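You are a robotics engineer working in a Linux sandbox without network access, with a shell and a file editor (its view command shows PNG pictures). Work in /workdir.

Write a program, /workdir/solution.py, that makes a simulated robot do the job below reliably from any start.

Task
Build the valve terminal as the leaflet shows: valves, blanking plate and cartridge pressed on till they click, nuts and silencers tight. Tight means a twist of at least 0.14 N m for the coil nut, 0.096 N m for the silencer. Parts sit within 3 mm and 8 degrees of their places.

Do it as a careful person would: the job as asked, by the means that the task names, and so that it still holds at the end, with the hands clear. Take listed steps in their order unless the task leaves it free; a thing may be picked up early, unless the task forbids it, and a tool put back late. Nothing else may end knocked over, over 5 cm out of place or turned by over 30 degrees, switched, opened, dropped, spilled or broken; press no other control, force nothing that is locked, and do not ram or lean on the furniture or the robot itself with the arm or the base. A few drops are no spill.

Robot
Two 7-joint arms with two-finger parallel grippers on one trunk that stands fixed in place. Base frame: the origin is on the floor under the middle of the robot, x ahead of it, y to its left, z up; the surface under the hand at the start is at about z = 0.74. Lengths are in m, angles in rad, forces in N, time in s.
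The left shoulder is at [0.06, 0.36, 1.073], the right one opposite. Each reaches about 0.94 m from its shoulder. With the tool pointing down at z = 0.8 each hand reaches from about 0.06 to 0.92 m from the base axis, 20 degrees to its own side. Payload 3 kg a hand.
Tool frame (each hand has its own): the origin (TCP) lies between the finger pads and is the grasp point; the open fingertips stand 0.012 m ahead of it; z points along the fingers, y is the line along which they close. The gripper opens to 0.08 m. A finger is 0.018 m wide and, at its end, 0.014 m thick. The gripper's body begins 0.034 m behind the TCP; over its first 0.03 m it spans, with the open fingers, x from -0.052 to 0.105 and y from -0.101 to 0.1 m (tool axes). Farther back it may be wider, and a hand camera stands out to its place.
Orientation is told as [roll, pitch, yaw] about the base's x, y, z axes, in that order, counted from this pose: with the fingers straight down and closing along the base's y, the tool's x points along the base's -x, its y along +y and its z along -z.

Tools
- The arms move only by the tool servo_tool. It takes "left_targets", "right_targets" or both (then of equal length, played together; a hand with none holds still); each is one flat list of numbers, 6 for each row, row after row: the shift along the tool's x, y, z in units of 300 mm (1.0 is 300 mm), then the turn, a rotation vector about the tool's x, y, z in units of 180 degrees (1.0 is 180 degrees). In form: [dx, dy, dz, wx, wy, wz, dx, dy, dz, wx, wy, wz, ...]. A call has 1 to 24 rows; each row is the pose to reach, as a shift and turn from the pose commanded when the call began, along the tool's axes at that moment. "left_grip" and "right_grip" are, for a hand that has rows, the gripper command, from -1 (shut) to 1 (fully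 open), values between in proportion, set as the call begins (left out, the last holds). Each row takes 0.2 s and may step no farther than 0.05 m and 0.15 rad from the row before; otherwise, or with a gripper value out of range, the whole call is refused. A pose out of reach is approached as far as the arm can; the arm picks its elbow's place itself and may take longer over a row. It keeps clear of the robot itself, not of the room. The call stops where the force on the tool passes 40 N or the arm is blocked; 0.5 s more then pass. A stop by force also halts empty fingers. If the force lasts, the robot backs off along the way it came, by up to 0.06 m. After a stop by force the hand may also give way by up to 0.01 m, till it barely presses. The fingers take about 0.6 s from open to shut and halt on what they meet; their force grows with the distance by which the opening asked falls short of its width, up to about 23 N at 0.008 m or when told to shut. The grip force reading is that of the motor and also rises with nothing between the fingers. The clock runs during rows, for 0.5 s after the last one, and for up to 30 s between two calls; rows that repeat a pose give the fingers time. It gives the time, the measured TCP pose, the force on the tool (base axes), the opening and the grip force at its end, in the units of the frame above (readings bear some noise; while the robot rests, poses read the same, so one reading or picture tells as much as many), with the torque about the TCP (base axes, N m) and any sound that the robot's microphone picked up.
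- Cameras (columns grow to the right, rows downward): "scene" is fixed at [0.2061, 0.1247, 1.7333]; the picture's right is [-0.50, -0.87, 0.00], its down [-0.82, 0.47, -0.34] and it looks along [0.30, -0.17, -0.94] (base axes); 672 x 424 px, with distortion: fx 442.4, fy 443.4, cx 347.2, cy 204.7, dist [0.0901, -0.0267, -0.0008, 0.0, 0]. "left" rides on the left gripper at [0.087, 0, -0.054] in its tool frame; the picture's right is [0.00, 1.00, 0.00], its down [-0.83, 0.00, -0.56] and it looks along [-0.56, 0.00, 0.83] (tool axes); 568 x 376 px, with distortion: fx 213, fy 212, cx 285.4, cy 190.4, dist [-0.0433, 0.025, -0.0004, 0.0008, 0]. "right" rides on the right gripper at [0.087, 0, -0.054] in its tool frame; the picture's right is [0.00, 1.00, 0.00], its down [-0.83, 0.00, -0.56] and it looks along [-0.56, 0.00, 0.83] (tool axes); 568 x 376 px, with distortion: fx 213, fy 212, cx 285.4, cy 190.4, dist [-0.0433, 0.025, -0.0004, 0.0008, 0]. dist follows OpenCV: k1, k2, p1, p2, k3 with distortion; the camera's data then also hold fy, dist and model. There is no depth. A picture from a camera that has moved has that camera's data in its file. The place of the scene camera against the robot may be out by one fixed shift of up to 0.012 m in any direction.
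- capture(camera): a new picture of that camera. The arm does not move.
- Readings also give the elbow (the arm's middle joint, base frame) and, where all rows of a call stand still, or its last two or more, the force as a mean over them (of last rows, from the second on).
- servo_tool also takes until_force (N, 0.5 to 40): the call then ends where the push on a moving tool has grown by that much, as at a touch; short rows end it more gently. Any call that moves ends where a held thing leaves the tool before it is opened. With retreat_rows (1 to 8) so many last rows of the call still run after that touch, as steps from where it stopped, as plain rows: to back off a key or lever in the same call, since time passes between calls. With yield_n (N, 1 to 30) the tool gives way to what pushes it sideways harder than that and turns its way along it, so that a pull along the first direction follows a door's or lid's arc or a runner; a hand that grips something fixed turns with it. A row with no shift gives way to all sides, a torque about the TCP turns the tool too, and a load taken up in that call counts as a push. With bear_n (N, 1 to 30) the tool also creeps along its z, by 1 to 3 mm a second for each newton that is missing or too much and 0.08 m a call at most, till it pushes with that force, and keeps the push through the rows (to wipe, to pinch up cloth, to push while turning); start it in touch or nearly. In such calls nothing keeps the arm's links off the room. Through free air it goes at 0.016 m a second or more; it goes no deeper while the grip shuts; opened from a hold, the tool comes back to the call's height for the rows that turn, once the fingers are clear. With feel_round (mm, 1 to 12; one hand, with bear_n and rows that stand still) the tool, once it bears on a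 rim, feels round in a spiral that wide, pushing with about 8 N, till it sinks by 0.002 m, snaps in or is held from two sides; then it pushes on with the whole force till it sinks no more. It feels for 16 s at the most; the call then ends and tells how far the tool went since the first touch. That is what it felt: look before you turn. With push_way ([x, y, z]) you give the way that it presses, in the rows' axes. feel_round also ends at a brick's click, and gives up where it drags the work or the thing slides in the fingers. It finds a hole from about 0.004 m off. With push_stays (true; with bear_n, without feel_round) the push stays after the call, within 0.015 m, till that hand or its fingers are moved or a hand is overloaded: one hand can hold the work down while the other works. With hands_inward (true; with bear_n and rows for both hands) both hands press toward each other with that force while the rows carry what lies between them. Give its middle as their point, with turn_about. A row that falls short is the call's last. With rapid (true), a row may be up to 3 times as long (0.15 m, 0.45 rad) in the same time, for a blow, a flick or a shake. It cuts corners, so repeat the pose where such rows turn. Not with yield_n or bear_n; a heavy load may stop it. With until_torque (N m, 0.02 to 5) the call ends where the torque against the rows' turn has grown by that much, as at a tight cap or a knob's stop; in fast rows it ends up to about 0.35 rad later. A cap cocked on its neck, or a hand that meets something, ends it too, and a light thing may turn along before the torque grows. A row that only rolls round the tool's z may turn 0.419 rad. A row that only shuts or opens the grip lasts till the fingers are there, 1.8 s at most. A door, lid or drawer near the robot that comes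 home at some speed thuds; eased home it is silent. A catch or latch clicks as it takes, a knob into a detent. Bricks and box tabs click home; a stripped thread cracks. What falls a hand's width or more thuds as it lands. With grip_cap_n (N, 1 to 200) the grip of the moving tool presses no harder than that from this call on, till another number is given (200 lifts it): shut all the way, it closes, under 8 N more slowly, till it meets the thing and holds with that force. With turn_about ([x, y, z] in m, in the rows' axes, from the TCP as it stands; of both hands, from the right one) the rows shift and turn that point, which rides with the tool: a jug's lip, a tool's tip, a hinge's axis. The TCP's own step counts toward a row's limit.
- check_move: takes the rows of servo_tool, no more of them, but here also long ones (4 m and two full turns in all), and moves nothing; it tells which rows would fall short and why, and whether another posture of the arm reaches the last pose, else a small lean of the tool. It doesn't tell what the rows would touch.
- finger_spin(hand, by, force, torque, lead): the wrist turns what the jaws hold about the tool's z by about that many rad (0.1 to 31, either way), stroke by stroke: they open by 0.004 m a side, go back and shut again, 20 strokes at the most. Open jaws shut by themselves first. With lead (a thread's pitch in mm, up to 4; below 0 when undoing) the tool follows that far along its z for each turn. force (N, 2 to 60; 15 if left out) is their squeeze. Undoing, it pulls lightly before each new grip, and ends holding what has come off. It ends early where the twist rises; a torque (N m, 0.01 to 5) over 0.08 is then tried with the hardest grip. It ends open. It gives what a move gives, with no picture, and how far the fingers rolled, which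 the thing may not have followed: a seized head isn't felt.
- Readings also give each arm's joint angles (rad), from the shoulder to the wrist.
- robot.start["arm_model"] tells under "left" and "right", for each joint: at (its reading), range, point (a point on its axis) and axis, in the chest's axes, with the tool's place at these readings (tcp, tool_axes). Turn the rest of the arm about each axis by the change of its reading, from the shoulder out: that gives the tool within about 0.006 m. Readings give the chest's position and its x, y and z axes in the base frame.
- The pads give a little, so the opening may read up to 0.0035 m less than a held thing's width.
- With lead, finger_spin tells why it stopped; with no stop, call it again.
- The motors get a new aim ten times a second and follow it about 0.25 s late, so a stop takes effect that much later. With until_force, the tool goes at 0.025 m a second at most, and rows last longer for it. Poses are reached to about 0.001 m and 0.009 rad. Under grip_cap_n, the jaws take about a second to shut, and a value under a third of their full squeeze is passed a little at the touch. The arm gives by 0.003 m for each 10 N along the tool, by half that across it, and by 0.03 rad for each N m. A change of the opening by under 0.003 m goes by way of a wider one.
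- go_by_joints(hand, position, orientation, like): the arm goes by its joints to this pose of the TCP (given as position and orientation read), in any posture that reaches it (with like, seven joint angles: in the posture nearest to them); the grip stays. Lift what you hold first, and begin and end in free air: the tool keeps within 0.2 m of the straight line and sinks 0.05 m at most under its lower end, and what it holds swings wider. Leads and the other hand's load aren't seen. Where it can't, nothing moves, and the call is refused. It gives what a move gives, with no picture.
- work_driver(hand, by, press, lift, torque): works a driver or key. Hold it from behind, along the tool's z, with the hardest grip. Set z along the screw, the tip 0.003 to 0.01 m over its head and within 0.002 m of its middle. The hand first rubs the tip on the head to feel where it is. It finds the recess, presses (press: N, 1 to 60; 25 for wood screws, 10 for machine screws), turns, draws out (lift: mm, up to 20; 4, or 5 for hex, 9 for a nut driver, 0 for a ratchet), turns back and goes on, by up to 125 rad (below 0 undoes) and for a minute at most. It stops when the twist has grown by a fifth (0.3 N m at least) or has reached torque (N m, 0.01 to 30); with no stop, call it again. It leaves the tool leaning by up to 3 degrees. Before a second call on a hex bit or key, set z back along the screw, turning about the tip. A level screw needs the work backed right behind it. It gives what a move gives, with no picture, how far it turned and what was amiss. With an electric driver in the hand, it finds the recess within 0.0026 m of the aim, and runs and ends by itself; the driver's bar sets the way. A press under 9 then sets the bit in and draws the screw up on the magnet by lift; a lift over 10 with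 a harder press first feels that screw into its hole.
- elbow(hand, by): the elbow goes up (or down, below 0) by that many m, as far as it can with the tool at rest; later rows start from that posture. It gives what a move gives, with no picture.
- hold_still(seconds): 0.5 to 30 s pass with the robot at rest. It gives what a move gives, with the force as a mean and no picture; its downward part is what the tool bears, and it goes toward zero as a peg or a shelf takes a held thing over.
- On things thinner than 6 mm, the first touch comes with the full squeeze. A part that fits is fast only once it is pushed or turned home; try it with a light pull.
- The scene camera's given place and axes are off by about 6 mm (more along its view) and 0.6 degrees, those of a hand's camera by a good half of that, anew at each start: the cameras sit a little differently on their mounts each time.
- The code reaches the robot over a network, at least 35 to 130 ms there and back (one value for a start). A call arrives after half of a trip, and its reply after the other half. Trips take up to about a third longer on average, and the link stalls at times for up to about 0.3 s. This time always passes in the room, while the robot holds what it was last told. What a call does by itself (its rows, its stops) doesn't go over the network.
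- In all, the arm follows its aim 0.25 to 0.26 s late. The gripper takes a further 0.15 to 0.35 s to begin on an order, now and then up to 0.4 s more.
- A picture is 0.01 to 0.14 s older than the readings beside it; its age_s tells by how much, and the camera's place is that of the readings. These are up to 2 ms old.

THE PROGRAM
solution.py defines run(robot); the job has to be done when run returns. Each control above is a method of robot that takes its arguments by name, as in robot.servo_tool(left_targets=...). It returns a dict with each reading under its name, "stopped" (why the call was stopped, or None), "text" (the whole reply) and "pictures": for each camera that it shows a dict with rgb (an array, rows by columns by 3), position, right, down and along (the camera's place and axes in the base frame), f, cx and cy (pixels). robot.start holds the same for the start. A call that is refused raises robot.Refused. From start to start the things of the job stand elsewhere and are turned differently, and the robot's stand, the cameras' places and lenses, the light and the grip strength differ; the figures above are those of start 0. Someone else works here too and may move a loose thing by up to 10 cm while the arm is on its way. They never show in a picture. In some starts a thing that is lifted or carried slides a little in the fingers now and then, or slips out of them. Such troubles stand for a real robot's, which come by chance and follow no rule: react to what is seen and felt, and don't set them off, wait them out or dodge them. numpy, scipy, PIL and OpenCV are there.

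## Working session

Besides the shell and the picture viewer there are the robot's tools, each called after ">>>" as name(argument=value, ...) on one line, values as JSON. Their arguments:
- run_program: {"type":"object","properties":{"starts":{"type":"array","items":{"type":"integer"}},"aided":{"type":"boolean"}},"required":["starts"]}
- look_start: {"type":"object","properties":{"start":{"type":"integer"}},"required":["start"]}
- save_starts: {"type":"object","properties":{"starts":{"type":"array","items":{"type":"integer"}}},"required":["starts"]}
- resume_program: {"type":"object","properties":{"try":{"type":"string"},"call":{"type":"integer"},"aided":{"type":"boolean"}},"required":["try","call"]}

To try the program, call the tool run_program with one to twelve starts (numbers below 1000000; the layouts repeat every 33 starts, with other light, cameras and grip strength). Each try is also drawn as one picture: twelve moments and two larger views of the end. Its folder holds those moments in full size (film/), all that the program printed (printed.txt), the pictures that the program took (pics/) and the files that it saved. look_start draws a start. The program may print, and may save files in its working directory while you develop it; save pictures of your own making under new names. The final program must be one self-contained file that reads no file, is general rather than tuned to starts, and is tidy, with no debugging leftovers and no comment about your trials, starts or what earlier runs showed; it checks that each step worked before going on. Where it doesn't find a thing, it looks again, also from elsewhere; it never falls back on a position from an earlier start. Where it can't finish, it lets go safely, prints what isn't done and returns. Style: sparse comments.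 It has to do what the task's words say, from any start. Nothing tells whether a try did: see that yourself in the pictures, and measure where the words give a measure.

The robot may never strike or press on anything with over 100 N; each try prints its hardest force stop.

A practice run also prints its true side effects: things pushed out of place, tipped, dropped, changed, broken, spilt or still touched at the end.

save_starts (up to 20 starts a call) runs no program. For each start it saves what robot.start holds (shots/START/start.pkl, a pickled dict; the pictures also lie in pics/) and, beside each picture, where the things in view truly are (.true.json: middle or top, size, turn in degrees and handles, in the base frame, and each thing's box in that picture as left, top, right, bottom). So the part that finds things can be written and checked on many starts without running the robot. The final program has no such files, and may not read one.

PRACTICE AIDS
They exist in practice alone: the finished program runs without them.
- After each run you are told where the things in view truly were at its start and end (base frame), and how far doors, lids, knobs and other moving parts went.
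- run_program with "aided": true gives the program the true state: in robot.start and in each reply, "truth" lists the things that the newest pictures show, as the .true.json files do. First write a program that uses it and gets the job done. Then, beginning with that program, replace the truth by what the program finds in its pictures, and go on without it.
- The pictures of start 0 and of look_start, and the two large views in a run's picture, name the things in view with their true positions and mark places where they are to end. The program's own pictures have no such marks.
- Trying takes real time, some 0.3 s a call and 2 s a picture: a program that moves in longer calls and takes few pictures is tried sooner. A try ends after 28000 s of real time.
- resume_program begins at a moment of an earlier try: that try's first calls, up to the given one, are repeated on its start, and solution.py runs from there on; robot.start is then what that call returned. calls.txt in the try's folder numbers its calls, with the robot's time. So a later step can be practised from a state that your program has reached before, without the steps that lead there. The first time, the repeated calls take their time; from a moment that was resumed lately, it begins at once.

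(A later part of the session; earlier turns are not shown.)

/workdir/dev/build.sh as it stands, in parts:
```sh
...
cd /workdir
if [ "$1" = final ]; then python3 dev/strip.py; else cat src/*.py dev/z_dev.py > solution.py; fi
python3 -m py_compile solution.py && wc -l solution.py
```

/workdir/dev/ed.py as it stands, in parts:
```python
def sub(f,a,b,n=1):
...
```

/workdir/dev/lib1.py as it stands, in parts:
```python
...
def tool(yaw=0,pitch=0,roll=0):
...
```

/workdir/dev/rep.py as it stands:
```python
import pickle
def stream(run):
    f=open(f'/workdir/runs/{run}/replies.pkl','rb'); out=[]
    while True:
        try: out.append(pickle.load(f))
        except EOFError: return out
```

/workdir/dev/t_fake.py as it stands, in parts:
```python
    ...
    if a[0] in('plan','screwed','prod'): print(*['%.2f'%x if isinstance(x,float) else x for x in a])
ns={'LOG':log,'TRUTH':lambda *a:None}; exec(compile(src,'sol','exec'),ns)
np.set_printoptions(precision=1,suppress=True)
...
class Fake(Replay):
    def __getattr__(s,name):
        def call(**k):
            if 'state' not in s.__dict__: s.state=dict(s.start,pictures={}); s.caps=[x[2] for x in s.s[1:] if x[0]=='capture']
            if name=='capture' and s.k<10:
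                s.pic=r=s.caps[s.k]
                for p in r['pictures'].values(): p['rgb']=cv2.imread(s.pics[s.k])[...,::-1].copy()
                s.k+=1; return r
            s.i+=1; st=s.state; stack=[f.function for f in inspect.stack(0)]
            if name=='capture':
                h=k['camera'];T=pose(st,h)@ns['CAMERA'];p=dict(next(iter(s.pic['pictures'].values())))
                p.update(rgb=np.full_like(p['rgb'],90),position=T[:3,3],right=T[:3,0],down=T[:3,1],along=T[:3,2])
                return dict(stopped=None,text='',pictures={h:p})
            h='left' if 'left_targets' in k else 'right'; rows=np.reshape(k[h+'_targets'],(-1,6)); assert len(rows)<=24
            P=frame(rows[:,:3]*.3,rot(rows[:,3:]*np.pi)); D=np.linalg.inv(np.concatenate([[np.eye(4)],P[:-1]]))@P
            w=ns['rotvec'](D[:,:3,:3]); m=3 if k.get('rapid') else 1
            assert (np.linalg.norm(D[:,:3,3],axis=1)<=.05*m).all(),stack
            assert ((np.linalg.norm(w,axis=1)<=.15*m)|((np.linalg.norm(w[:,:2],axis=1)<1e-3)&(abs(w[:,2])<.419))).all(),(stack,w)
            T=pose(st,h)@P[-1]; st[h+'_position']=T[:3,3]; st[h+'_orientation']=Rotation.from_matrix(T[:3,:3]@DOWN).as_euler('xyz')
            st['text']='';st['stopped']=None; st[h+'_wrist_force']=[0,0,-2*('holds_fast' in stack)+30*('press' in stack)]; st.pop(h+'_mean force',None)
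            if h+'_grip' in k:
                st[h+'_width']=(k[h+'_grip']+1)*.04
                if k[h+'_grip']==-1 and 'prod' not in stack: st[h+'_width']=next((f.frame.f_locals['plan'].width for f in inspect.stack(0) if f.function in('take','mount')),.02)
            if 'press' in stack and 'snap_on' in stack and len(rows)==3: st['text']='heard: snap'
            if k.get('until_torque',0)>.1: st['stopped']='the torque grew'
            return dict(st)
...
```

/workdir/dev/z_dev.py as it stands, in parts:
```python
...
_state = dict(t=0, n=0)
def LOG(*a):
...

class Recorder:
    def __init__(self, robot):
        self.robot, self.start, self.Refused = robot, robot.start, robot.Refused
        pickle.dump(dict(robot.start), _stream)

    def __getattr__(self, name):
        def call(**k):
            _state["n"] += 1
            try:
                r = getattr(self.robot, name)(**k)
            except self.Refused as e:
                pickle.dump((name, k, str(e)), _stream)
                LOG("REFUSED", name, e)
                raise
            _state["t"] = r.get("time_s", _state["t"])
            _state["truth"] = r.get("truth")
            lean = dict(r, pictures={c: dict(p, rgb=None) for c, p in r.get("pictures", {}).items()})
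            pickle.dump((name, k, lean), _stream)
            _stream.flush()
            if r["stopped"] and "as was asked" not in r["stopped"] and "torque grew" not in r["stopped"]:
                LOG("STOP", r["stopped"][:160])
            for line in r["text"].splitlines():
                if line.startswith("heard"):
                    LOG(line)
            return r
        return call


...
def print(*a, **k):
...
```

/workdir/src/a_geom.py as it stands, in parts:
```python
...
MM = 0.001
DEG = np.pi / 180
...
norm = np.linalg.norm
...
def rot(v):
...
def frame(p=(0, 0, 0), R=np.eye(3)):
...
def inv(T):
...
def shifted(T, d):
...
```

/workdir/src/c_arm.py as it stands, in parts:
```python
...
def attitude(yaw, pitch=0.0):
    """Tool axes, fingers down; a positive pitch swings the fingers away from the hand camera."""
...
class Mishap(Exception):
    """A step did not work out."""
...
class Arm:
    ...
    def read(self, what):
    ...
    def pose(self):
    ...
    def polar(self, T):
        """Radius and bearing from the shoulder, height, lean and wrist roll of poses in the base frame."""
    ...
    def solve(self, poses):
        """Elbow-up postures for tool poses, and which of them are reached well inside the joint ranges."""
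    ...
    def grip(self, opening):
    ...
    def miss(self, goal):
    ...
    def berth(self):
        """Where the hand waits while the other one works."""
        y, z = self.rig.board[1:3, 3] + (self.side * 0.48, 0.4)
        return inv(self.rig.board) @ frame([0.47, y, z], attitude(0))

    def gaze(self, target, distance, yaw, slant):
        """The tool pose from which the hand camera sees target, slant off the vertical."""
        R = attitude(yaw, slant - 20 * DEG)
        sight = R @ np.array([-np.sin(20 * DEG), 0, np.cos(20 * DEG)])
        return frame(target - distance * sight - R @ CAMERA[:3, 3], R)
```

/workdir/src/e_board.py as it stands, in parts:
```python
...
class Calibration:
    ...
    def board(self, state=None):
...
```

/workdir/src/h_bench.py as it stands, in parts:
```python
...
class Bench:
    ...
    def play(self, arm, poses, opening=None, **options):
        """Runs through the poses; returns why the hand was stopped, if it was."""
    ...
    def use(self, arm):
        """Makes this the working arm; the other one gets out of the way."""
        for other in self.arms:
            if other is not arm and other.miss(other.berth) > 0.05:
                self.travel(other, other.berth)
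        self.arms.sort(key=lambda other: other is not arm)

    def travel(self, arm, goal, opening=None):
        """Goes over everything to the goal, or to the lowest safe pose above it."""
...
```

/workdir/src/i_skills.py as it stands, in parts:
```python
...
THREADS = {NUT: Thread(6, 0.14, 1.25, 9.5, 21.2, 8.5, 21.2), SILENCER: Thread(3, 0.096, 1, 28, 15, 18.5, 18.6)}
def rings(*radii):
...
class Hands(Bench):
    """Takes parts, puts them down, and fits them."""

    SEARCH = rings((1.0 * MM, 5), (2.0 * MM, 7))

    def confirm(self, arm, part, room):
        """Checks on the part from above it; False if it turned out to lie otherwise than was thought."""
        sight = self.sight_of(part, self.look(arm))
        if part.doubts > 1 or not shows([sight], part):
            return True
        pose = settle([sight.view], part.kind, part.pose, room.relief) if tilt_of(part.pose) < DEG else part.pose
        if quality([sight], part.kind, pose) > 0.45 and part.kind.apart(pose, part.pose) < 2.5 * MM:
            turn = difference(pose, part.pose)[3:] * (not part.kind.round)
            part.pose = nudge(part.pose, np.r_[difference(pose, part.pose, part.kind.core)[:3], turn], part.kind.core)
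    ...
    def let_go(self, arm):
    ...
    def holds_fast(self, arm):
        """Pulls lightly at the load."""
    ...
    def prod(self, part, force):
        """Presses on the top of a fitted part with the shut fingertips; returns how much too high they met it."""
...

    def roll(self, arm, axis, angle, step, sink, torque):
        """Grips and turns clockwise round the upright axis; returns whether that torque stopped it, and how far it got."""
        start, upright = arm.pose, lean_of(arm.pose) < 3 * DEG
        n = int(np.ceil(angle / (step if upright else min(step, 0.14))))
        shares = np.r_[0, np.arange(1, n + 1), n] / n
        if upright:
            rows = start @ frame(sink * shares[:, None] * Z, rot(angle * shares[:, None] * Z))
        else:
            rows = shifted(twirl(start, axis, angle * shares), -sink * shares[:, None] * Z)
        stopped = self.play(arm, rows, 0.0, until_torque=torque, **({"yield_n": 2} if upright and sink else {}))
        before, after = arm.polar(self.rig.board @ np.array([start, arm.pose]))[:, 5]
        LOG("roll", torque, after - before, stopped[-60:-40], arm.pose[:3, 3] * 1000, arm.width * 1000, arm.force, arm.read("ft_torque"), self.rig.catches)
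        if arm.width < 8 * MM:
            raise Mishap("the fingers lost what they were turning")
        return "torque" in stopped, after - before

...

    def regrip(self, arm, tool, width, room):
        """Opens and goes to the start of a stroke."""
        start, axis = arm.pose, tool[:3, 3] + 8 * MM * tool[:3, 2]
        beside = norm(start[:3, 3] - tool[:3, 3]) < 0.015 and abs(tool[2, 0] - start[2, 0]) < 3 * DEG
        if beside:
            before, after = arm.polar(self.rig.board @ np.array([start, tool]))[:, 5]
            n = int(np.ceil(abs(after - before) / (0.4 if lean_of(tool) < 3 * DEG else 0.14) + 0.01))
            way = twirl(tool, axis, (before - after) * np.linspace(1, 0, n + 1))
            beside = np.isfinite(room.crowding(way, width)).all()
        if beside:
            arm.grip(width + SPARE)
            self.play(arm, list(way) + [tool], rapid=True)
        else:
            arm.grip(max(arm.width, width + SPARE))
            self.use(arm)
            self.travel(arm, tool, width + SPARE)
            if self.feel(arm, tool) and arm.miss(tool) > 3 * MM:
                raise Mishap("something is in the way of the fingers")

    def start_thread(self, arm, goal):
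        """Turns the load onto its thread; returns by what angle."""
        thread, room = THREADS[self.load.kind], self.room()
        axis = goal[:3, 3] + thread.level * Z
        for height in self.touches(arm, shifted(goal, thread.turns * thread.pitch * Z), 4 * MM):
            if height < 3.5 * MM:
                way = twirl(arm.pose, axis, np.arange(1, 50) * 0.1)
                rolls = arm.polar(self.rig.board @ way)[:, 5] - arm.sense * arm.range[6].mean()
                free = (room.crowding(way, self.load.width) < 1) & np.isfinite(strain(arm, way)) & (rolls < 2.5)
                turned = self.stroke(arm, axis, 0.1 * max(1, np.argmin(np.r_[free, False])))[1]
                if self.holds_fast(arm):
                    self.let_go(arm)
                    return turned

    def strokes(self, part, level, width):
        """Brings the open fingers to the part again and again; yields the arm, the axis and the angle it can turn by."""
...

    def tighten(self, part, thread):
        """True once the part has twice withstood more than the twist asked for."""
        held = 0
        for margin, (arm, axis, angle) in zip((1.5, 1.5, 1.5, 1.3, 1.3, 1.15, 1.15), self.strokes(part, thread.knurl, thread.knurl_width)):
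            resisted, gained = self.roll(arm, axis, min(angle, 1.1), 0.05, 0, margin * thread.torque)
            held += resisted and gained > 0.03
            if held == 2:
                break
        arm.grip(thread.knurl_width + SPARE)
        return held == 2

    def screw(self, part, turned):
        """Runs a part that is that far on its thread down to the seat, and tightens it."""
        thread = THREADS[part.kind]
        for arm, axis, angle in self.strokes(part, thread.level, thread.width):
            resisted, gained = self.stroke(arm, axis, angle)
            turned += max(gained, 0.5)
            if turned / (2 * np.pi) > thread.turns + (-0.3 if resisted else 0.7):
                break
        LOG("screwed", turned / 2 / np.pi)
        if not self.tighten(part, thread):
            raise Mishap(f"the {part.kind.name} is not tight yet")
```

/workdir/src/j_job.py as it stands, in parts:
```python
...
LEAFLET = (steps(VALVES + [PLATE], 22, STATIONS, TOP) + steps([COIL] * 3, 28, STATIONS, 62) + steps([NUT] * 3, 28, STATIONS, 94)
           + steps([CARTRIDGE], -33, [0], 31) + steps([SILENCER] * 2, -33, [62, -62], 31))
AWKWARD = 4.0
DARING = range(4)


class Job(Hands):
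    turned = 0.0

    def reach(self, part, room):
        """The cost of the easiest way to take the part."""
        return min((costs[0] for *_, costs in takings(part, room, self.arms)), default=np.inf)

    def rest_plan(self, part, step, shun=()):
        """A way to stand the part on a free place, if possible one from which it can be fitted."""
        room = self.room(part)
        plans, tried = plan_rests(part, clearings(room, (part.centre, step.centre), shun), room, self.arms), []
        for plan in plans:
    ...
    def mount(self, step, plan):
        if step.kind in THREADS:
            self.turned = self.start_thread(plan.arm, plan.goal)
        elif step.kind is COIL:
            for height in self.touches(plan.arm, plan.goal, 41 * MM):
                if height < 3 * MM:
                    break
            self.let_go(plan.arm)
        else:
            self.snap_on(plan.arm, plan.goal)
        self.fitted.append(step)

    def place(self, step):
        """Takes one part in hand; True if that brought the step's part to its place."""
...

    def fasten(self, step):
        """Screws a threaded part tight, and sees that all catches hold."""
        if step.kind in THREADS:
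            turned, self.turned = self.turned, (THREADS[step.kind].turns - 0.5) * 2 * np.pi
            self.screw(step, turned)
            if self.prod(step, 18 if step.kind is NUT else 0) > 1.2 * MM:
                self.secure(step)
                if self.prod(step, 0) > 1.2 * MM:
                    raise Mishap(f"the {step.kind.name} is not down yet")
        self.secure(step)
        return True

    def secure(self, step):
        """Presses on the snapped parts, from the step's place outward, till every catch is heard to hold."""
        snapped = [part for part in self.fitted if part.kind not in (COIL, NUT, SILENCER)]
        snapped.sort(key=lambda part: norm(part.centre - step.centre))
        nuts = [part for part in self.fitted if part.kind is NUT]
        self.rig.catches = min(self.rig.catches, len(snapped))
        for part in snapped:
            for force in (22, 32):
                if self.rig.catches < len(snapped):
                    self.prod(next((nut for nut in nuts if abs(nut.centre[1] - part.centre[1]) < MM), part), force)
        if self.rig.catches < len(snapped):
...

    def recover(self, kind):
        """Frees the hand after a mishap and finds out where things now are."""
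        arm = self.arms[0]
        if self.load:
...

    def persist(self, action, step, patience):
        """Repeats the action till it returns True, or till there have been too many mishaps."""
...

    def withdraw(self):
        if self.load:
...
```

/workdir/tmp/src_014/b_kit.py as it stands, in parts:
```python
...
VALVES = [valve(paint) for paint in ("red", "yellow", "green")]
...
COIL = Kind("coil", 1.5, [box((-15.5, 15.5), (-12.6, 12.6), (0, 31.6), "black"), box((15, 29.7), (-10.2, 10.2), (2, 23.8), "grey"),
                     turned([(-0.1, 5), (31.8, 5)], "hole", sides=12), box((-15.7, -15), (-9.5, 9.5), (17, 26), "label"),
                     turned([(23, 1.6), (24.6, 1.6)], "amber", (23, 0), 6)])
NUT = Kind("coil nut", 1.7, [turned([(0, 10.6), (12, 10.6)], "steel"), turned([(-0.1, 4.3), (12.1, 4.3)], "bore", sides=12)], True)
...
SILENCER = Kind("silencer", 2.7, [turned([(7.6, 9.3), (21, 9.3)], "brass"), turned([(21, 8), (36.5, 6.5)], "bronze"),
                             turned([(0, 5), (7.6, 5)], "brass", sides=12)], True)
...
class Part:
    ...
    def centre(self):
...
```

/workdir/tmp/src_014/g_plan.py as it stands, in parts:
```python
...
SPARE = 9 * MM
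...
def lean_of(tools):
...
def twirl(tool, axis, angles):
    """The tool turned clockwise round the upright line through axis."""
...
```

```bash
cd /workdir; rm -rf tmp/src_015; cp -r src tmp/src_015; cat dev/ed.py; python3 - <<'E'
exec(open('dev/ed.py').read())
sub('src/c_arm.py','''        y, z = self.rig.board[1:3, 3] + (self.side * 0.48, 0.4)
        return inv(self.rig.board) @ frame([0.47, y, z], attitude(0))
''','''        y, z = self.rig.board[1:3, 3] + (self.side * 0.48, 0.4)
        x = self.shoulder[0] + np.sqrt(0.58 ** 2 - (y - self.shoulder[1]) ** 2)
        return inv(self.rig.board) @ frame([x, y, z], attitude(0))

    @property
    def swivel(self):
        """How far the upper arm has rolled; past a quarter turn the shoulder runs into its stop."""
        return abs(self.read("joint angles")[2])

    def unwind(self):
        """Rolls the upper arm back. At the berth it stands upright, so that the hand hardly moves."""
        with contextlib.suppress(Mishap):
            self.rig.call("go_by_joints", hand=self.name, position=self.read("position").tolist(),
                          orientation=self.read("orientation").tolist(), like=self.solve(self.pose[None])[0][0].tolist())
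''')
sub('src/h_bench.py','''            if other is not arm and other.miss(other.berth) > 0.05:
                self.travel(other, other.berth)
''','''            if other.swivel > 1.5 if other is arm else other.miss(other.berth) > 0.05:
                self.travel(other, other.berth)
                LOG("berth", other.name, other.read("joint angles"))
                if other.swivel > 0.3:
                    other.unwind()
                    LOG("unwound", other.read("joint angles"), other.miss(other.berth) * 1000)
''')
s=open('src/i_skills.py').read()
a=s.index('    def roll(self'); b=s.index('    def regrip(self')
s=s[:a]+'''    def roll(self, arm, axis, angle, sink=0.0, **options):
        """Grips and turns clockwise round the upright axis; returns whether a torque stopped it, and how far it got."""
        start, upright = arm.pose, lean_of(arm.pose) < 3 * DEG
        n = int(np.ceil(angle / (0.4 if upright else 0.14)))
        shares = np.r_[0, np.arange(1, n + 1), n] / n
        if upright:
            rows = start @ frame(sink * shares[:, None] * Z, rot(angle * shares[:, None] * Z))
        else:
            rows = shifted(twirl(start, axis, angle * shares), -sink * shares[:, None] * Z)
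        stopped = self.play(arm, rows, 0.0, **options, **({"yield_n": 2} if upright and sink else {}))
        before, after = arm.polar(self.rig.board @ np.array([start, arm.pose]))[:, 5]
        LOG("roll", after - before, stopped[-60:-50], arm.pose[:3, 3] * 1000, arm.width * 1000, arm.force, arm.read("ft_torque")[2], self.rig.catches, YAW(arm))
        return "torque" in stopped, after - before

    def stroke(self, arm, axis, angle):
        return self.roll(arm, axis, angle, (0.3 + 0.17 * angle) * MM, until_torque=0.1)

    def twist(self, arm):
        """The torque that the hand is putting on the part, as a mean of fresh readings."""
        readings = [self.rig.call("hold_still", seconds=0.5)[f"{arm.name}_ft_torque"][2] for _ in range(4)]
        LOG("twist", np.mean(readings) * 100, np.array(readings))
        return np.mean(readings)

'''+s[b:]
a=s.index('    def tighten(self')
s=s[:a]+'''    def tighten(self, part, thread):
        """Turns on in small steps; True once the part withstands more than the twist asked for."""
        # until_torque is no use here: after its stop the hand springs back and loosens the thread.
        for margin, (arm, axis, angle) in zip((0.04, 0.04, 0.03, 0.02, 0.02), self.strokes(part, thread.knurl, thread.knurl_width)):
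            goal = thread.torque + margin
            for _ in range(int(min(angle, 1.3) / 0.07)):
                self.roll(arm, axis, 0.07)
                if arm.read("ft_torque")[2] > goal - 0.01 and self.twist(arm) > goal:
                    arm.grip(thread.knurl_width + SPARE)
                    return True
        return False

    def screw(self, part):
        """Runs a part that is on its thread down to the seat, and tightens it."""
        thread = THREADS[part.kind]
        self.turns = min(self.turns, thread.turns - 1)
        for arm, axis, angle in self.strokes(part, thread.level, thread.width):
            resisted, gained = self.stroke(arm, axis, angle)
            if arm.width < 0.7 * thread.width:
                self.fitted.remove(part)
                raise Mishap(f"the {part.kind.name} came off")
            self.turns += max(gained, 0.5) / (2 * np.pi)
            if self.turns > thread.turns + (-0.3 if resisted else 0.7):
                break
        LOG("screwed", self.turns)
        if not self.tighten(part, thread):
            raise Mishap(f"the {part.kind.name} is not tight yet")
'''
open('src/i_skills.py','w').write(s)
sub('src/i_skills.py','''        beside = norm(start[:3, 3] - tool[:3, 3]) < 0.015 and abs(tool[2, 0] - start[2, 0]) < 3 * DEG
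''','''        beside = norm(start[:3, 3] - tool[:3, 3]) < 0.015 and abs(tool[2, 0] - start[2, 0]) < 3 * DEG and arm.swivel < 1.5
''')
sub('src/i_skills.py','''"""Turns the load onto its thread; returns by what angle."""''','''"""Turns the load onto its thread."""''')
sub('src/i_skills.py','''                turned = self.stroke(arm, axis, 0.1 * max(1, np.argmin(np.r_[free, False])))[1]
                if self.holds_fast(arm):
                    self.let_go(arm)
                    return turned
''','''                self.turns = self.stroke(arm, axis, 0.1 * max(1, np.argmin(np.r_[free, False])))[1] / (2 * np.pi)
                if self.holds_fast(arm):
                    return self.let_go(arm)
''')
sub('src/i_skills.py','''    SEARCH = rings((1.0 * MM, 5), (2.0 * MM, 7))
''','''    SEARCH = rings((1.0 * MM, 5), (2.0 * MM, 7))
    turns = 0.0
''')
sub('src/j_job.py','''class Job(Hands):
    turned = 0.0

''','''class Job(Hands):
''')
sub('src/j_job.py','''DARING = range(4)
''','''DARING = range(4)
PROUD = 2.7 * MM
''')
sub('src/j_job.py','self.turned = self.start_thread(plan.arm, plan.goal)','self.start_thread(plan.arm, plan.goal)')
s=open('src/j_job.py').read()
a=s.index('    def fasten(self'); b=s.index('    def recover(self')
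s=s[:a]+'''    def fasten(self, step):
        """Screws a threaded part tight, and sees that it is down and that all catches hold."""
        if step.kind in THREADS:
            self.screw(step)
            if self.prod(step, 18 if step.kind is NUT else 0) > PROUD:
                raise Mishap(f"the {step.kind.name} is not down yet")
        self.secure(step)
        return True

    def secure(self, step):
        """Presses on the snapped parts, from the step's place outward, till the missing clicks are heard or all are home."""
        snapped = [part for part in self.fitted if part.kind not in (COIL, NUT, SILENCER)]
        nuts = [part for part in self.fitted if part.kind is NUT]
        for part in sorted(snapped, key=lambda part: norm(part.centre - step.centre)):
            top = next((nut for nut in nuts if part.kind in VALVES and abs(nut.centre[1] - part.centre[1]) < MM), part)
            if self.rig.catches < len(snapped) and self.prod(top, 30) > PROUD:
                if part is step:
                    self.fitted.remove(step)
                raise Mishap(f"the {part.kind.name} is not home")
        self.rig.catches = len(snapped)

'''+s[b:]
a=s.index('    def persist(self'); b=s.index('    def withdraw(self')
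s=s[:a]+'''    def persist(self, step):
        """Works on the step till it is done, or till there have been too many mishaps."""
        upset, patience = False, 10
        for _ in range(30):
            try:
                if upset:
                    self.recover(step.kind)
                upset = False
                if (step in self.fitted or self.place(step)) and self.fasten(step):
                    return True
            except Mishap as mishap:
                print(f"Mishap: {mishap}.")
                upset, patience = True, patience - 1
                if not patience:
                    break
        return False

    def build(self):
        """Works through the leaflet; returns the steps that were not done."""
        return list(itertools.dropwhile(self.persist, LEAFLET))

'''+s[b:]
open('src/j_job.py','w').write(s)
sub('dev/z_dev.py','class Recorder:','''def YAW(arm):
    p = arm.read("position")
    things = [t for t in _state.get("truth") or [] if t["name"] in ("coil nut", "silencer")]
    t = min(things, key=lambda t: norm(np.array(t["centre"]) - p), default=None)
    return t and "yaw %.0f" % t["yaw"]


class Recorder:''')
E
head -20 src/a_geom.py; cat src/f_find.py
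```

```text
def sub(f,a,b,n=1):
    f='/workdir/src/'+f if '/' not in f else f
    s=open(f).read(); assert s.count(a)>=1,(f,a); open(f,'w').write(s.replace(a,b,n))
import copy
import functools

import cv2
import numpy as np
from scipy.ndimage import gaussian_filter, grey_opening
from scipy.spatial import ConvexHull
from scipy.spatial.transform import Rotation

MM = 0.001
DEG = np.pi / 180
X, Y, Z = np.eye(3)
DOWN = np.diag([-1.0, 1.0, -1.0])
SIDE = {"left": 1, "right": -1}
norm = np.linalg.norm


# ---------------------------------------------------------------- geometry

def rot(v):


# ---------------------------------------------------------------- finding the parts

def evidence(tone, paint, up):
    """Log odds that pixels show a paint rather than their background; up is how far the surface faces up."""
    up = np.clip(up, 0, 1)
    mean, width = (paint[..., k + 1] + (paint[..., k] - paint[..., k + 1]) * up for k in (0, 4))
    z = ((tone[..., 0] - mean) / width) ** 2
    z += ((tone[..., 1] - paint[..., 2]) / paint[..., 6]) ** 2 + ((tone[..., 2] - paint[..., 3]) / paint[..., 7]) ** 2
    density = 1 / (14 * width * paint[..., 6] * paint[..., 7] * np.square(np.square(1 + z / 6)))
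    return np.log(0.1 + np.minimum(density / tone[..., 3], 20))


class Sight:
    """A view's pixels as brightness, two hues, how common that colour is there, and depth of what is known."""

    def __init__(self, view, known=()):
        self.view = view
        rays = view.rays(np.stack(np.meshgrid(*map(np.arange, view.size)), -1))
        ground = view.eye[:2] - rays[..., :2] * view.eye[2] / np.minimum(rays[..., 2:], -1e-6)
        outside = off_board(ground)
        region = np.uint8(np.select([outside.max(-1) < 0, outside.max(-1) < 30 * MM], [0, 1], 3 + outside.argmax(-1)))
        view.cover(region, MANIFOLD.corners, 2)
        depth = np.full(region.shape, 9.0)
        depth[region == 2] = np.min([s.entry(view.eye, rays[region == 2])[0] for s in MANIFOLD.solids], 0).clip(0, 9)
        self.free = view.clear.copy()
        for solid in FIXTURES:
            view.cover(self.free, solid.corners, 0, MM)
        for part in known:
            self.explain(part)
        board = view.rgb[(region == 0) & (self.free > 0)]
        colour = (view.rgb + np.float32(2)) / np.float32(np.median(board, 0) + 2 if len(board) > 500 else 80)
        light = colour.mean(-1)
        tone = np.dstack([np.log(light), *(-np.diff(colour) / (light[..., None] + 0.15)).transpose(2, 0, 1)])
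        sizes, counts = (0.15, 0.04, 0.04), (36, 64, 64)
        bins = np.ravel_multi_index(((tone + (3.5, 1.2, 1.2)) / sizes).astype(int).transpose(2, 0, 1), counts, "clip")
        usual = np.ones_like(light)
        for k in np.unique(region):
            sample = (region == k) & (self.free > 0)
            if k < 3 and sample.any():
                sample[sample] = norm(tone[sample, 1:] - np.median(tone[sample, 1:], 0), axis=1) < 0.08
            histogram = np.bincount(bins[sample], minlength=np.prod(counts))
            histogram = gaussian_filter(histogram.reshape(counts) / (histogram.sum() + 1.0), 0.8) / np.prod(sizes)
            usual[region == k] = histogram.ravel()[bins[region == k]] + 0.05
        self.tone = np.dstack([tone, usual, depth]).astype(np.float32)

    def explain(self, part):
        for corners in part.bodies:
            self.view.cover(self.free, corners, 0, 1.5 * MM)

    def likeness(self, kind, poses, fine=False):
        """For each pose, the evidence summed over the area that shows, and that area."""
        P, normals, areas, solids = kind.fine if fine else kind.coarse
        eyes = apply(inv(poses), self.view.eye[None])
        facing = np.sum(unit(np.float32(eyes - P)) * normals, -1)
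        if fine:
            facing *= [~kind.shape.hides(eye[0], P + normals * 0.5 * MM) for eye in eyes]
        i, k = np.nonzero(facing > 0.1)
        q = apply(np.float32(self.view.matrix @ poses), P)[i, k]
        uv = q[:, :2] / np.maximum(q[:, 2:], 1e-3)
        tone = lookup(self.tone, uv)
        weight = (areas * kind.emphasis[solids])[k] * facing[i, k] * lookup(self.free, uv) * (q[:, 2] < tone[:, 4] + 3 * MM)
        odds = evidence(tone, kind.paints[solids[k]], np.float32(poses[:, 2, :3] @ normals.T)[i, k])
        return np.array([np.bincount(i, w, len(poses)) for w in (weight * odds, weight)])

    def heat(self, kind, P):
        """How much the picture round each point looks like the part's body."""
        tone = self.tone[::2, ::2]
        odds = np.maximum(evidence(tone, kind.paints[0], 0), evidence(tone, kind.paints[0], 1)).clip(-0.7)
        blur = 0.3 * kind.girth * self.view.K[0, 0] / self.view.eye[2]
        odds = cv2.GaussianBlur(odds * self.free[::2, ::2], (0, 0), blur)
        uv = self.view.project(P)
        return lookup(odds, uv / 2) * self.view.sees(P) * ((P - self.view.eye) @ self.view.pose[:3, 2] < lookup(self.tone[..., 4], uv))


def likeness(sights, kind, poses, fine=False):
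    return sum((sight.likeness(kind, poses, fine) for sight in sights), np.zeros((2, len(poses))))


def support(views, kind, pose):
    """The share of the part's outline that the pictures show at this pose."""
    return align(views, kind.outline, pose, spread(1e-5, 1e-4), (1.5,), kind.core)[2]


def quality(sights, kind, pose):
    """About 1 for a part that is plainly there, 0 or less where none is or little of it shows."""
    sights = nearest(sights, apply(pose, kind.core))
    total, area = likeness(sights, kind, pose[None], True)[:, 0]
    edges = support([s.view for s in sights], kind, pose)
    return total / (area + 0.05 * kind.fine[2].sum()) / kind.clarity * np.clip((edges - 0.1) / 0.3, 0, 1)


def climb(sights, kind, poses, vary, rounds):
    """Improves the most promising of the poses by trial; vary(poses, scale) gives poses near them."""
    scores = likeness(sights, kind, poses)[0]
    for keep, scale in rounds:
        chosen = []
        while len(chosen) < keep and scores.max() > -np.inf:
            chosen.append(poses[scores.argmax()])
            scores[kind.apart(poses, chosen[-1]) < 10 * MM * scale] = -np.inf
        poses = np.concatenate([chosen, vary(np.repeat(chosen, 30, 0), scale)])
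        scores = likeness(sights, kind, poses)[0]
    return scores.max(), poses[scores.argmax()]


def settle(views, kind, pose, relief):
    """Refines a resting part's pose on its edges; one that is nearly upright stands flat."""
    if tilt_of(pose) > 4 * DEG:
        pose = align(views, kind.outline, pose, spread(2 * MM, 0.1), (3, 2, 2, 1.5, 1.5), kind.core)[0]
    if tilt_of(pose) < 7 * DEG:
        pose = nudge(pose, np.r_[0, 0, 0, swing(pose[:3, 2], Z)], kind.core)
        pose[2, 3] = min(np.unique(relief.height(apply(pose, kind.marks))), key=lambda z: abs(z - pose[2, 3]))
        pose = align(views, kind.outline, pose, spread([2 * MM, 2 * MM, 1e-5], [1e-4, 1e-4, 0.1]), (3, 2, 1.5), kind.core)[0]
    return pose


def nearest(sights, spot, count=6):
    return sorted((s for s in sights if s.view.sees(spot)), key=lambda s: norm(s.view.eye - spot))[:count]


def examine(sights, kind, spot, relief, rng, again=2):
    """The resting pose near spot that best explains the pictures, and its quality."""
    every, sights = sights, nearest(sights, spot)

    def seeds(up, lean):
        n = 60 if kind.round and up[2] else 200 if up[2] > 0 else 120
        R = rot(rng.uniform(-np.pi, np.pi, (n, 1)) * Z) @ rot(swing(up + 1e-6, Z))
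        poses = frame(spot + rng.normal(0, 0.4 * kind.girth, (n, 3)) - R @ kind.core, R)
        turn = (relief.slope(kind, poses) * rng.uniform(0.5, 1.5, (n, 1)) + rng.normal(0, 0.1, (n, 3))) * lean
        return relief.drop(kind, nudge(poses, np.c_[0 * turn, turn], kind.core))

    def vary(poses, scale, lean=1):
        d = rng.normal(0, scale, (len(poses), 6)) * [3 * MM, 3 * MM, 0, 0.2 * lean, 0.2 * lean, 0.2]
        d[::2, 3:5] = 0
        return relief.drop(kind, nudge(poses, d, kind.core))

    rounds = (4, 1), (3, 0.8), (2, 0.5)
    sides = [X] if kind.round else [X, -X, Y, -Y]
    rivals = [climb(sights, kind, seeds(Z, 0), lambda poses, scale: vary(poses, scale, 0), rounds),
              climb(sights, kind, seeds(Z, 1), vary, rounds)]
    rivals += [climb(sights, kind, seeds(up, 1), vary, rounds) for up in sides + [-Z] * (kind is not NUT)]
    best, leader = max(rivals, key=lambda rival: rival[0])
    if again and best > 0 and norm((apply(leader, kind.core) - spot)[:2]) > 0.5 * kind.girth:
        return examine(every, kind, apply(leader, kind.core), relief, rng, again - 1)
    poses = [climb(sights, kind, pose[None], vary, ((1, 0.5), (2, 0.4), (1, 0.25)))[1] if k else pose
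             for k, (score, pose) in enumerate(rivals) if score >= best - 0.3 * abs(best)]
    poses = np.array([settle([s.view for s in sights], kind, pose, relief) for pose in poses])
    favour = 1 + 0.04 * (tilt_of(poses) < DEG) + 0.05 * (tilt_of(poses) < 45 * DEG)
    favour *= [0.5 + support([s.view for s in sights], kind, pose) for pose in poses]
    pose = poses[np.argmax(likeness(sights, kind, poses, True)[0] * favour)]
    return quality(sights, kind, pose), pose


def find_parts(sights, wanted, known, rng):
    """Looks for wanted[kind] more parts of each kind."""
    xs, ys = np.arange(BOARD_X[0] - 70, BOARD_X[1] + 50, 3) * MM, np.arange(BOARD_Y[0] - 80, BOARD_Y[1] + 81, 3) * MM
    grid = np.stack(np.broadcast_arrays(xs[:, None], ys, 0), -1)
    relief, found = Relief(known), []

    def accept(part):
        found.append(part)
        relief.heap(apply(part.pose, part.kind.points))
        for sight in sights:
            sight.explain(part)

    for kind, count in wanted.items():
        P = np.array([grid + (relief.height(grid) + z)[..., None] * Z for z in (kind.core[2] + 0.3 * kind.girth, kind.girth)])
        untried, doubtful = 1 / (1 + (off_board(P).max(-1) / 0.05).clip(0) ** 4), []
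        while count > 0 and len(doubtful) < count + 4:
            heat = (sum(s.heat(kind, P) for s in sights) / np.sqrt(sum(s.view.sees(P) * 1.0 for s in sights) + 1)).clip(0)
            heat = untried * (heat - np.maximum(grey_opening(heat, (1, 21, 1)), grey_opening(heat, (1, 1, 21))))
            if heat.max() <= 0:
                break
            spot = P[np.unravel_index(heat.argmax(), heat.shape)]
            q, pose = examine(sights, kind, spot, relief, rng)
            untried[np.minimum(*(norm((P - p)[..., :2], axis=-1) for p in (spot, apply(pose, kind.core)))) < 15 * MM] = 0
            if q > 0.7:
                accept(Part(kind, pose))
                count -= 1
            else:
                doubtful.append((q, pose))
        for _, pose in sorted(doubtful, key=lambda d: -d[0]):
            if count > 0 and quality(sights, kind, pose) > 0.4:
                accept(Part(kind, pose))
                count -= 1
    return found
```

```bash
cd /workdir; python3 - <<'E'
exec(open('dev/ed.py').read())
sub('src/a_geom.py','import copy\nimport functools\n','import contextlib\nimport copy\nimport functools\nimport itertools\n')
sub('src/i_skills.py','''        # until_torque is no use here: after its stop the hand springs back and loosens the thread.
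''','''        # Plain rows, because the hand's recoil from a torque stop would loosen the thread again.
''')
sub('dev/t_fake.py',"""            h='left' if 'left_targets' in k""","""            if name!='servo_tool': return dict(st)
            h='left' if 'left_targets' in k""")
sub('dev/t_fake.py',"""            if k.get('until_torque',0)>.1: st['stopped']='the torque grew'""","""            st[h+'_ft_torque']=[0,0,.2*('tighten' in stack)]; st[h+'_joint angles']=[0,0,.5,0,0,0,0]""")
sub('dev/t_fake.py',"'TRUTH':lambda *a:None}","'TRUTH':lambda *a:None,'YAW':lambda *a:None}")
E
grep -n "TRUTH" dev/replay.py; dev/build.sh; time python3 dev/t_fake.py 2>&1 | tail -32 | cut -c1-130
```

```text
26:    ns={'LOG':log or (lambda *a:None),'TRUTH':lambda *a:None}
1862 solution.py
plan red valve None 0 right 0.52 [-221.5   97.1    3.8] 0.00 0.00 [22. 75. 38.]
plan yellow valve None 0 right 0.54 [-108.    84.1   11.8] 0.00 0.00 [22. 25. 38.]
plan green valve None 0 right 0.68 [-153.   270.    11.8] 0.00 0.00 [ 22. -25.  38.]
plan blanking plate None 0 right 2.62 [-177.9  162.     7.8] 0.00 7.50 [ 22. -75.  38.]
plan coil None 0 right 0.94 [-146.  -113.8   15.8] 0.00 0.00 [28. 75. 62.]
plan coil None 0 right 2.01 [ -33.  -232.8   15.8] 0.00 7.50 [28. 25. 62.]
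plan coil None 0 right 2.22 [  74.7 -220.    15.8] 0.00 7.50 [ 28. -25.  62.]
plan coil nut None 0 right -0.07 [-178.  -163.9    6. ] 0.00 0.00 [28. 75. 94.]
screwed 7.15
prod coil nut -3.00 -5.00 0.00 4
plan coil nut None 0 right -0.01 [-99.1   2.1   6. ] 0.00 0.00 [28. 25. 94.]
screwed 7.15
prod coil nut -3.00 -5.00 0.00 4
plan coil nut None 0 right 0.35 [-220.6  216.2   -2. ] 0.00 0.00 [ 28. -25.  94.]
screwed 7.15
prod coil nut -3.00 -5.00 0.00 4
plan cartridge None 0 right 0.83 [-197.9  -46.    28.9] 0.00 7.50 [-33.   0.  31.]
plan silencer None 0 right 0.75 [-95.  -77.1  14.3] 0.00 0.00 [-33.  62.  31.]
screwed 3.76
prod silencer -3.00 -3.00 0.00 5
plan silencer None 0 right 0.65 [-29.  225.1  14.3] 0.00 0.00 [-33. -62.  31.]
screwed 3.85
prod silencer -3.00 -3.00 0.00 5
The valve terminal is built.
436 calls 68.624535424
real	1m5.778s
user	1m5.404s
sys	0m3.440s
```

```bash
cd /workdir; sed -i "s/'TRUTH':lambda \*a:None}/'TRUTH':lambda *a:None,'YAW':lambda *a:None}/" dev/replay.py
```

```text
(no output)
```

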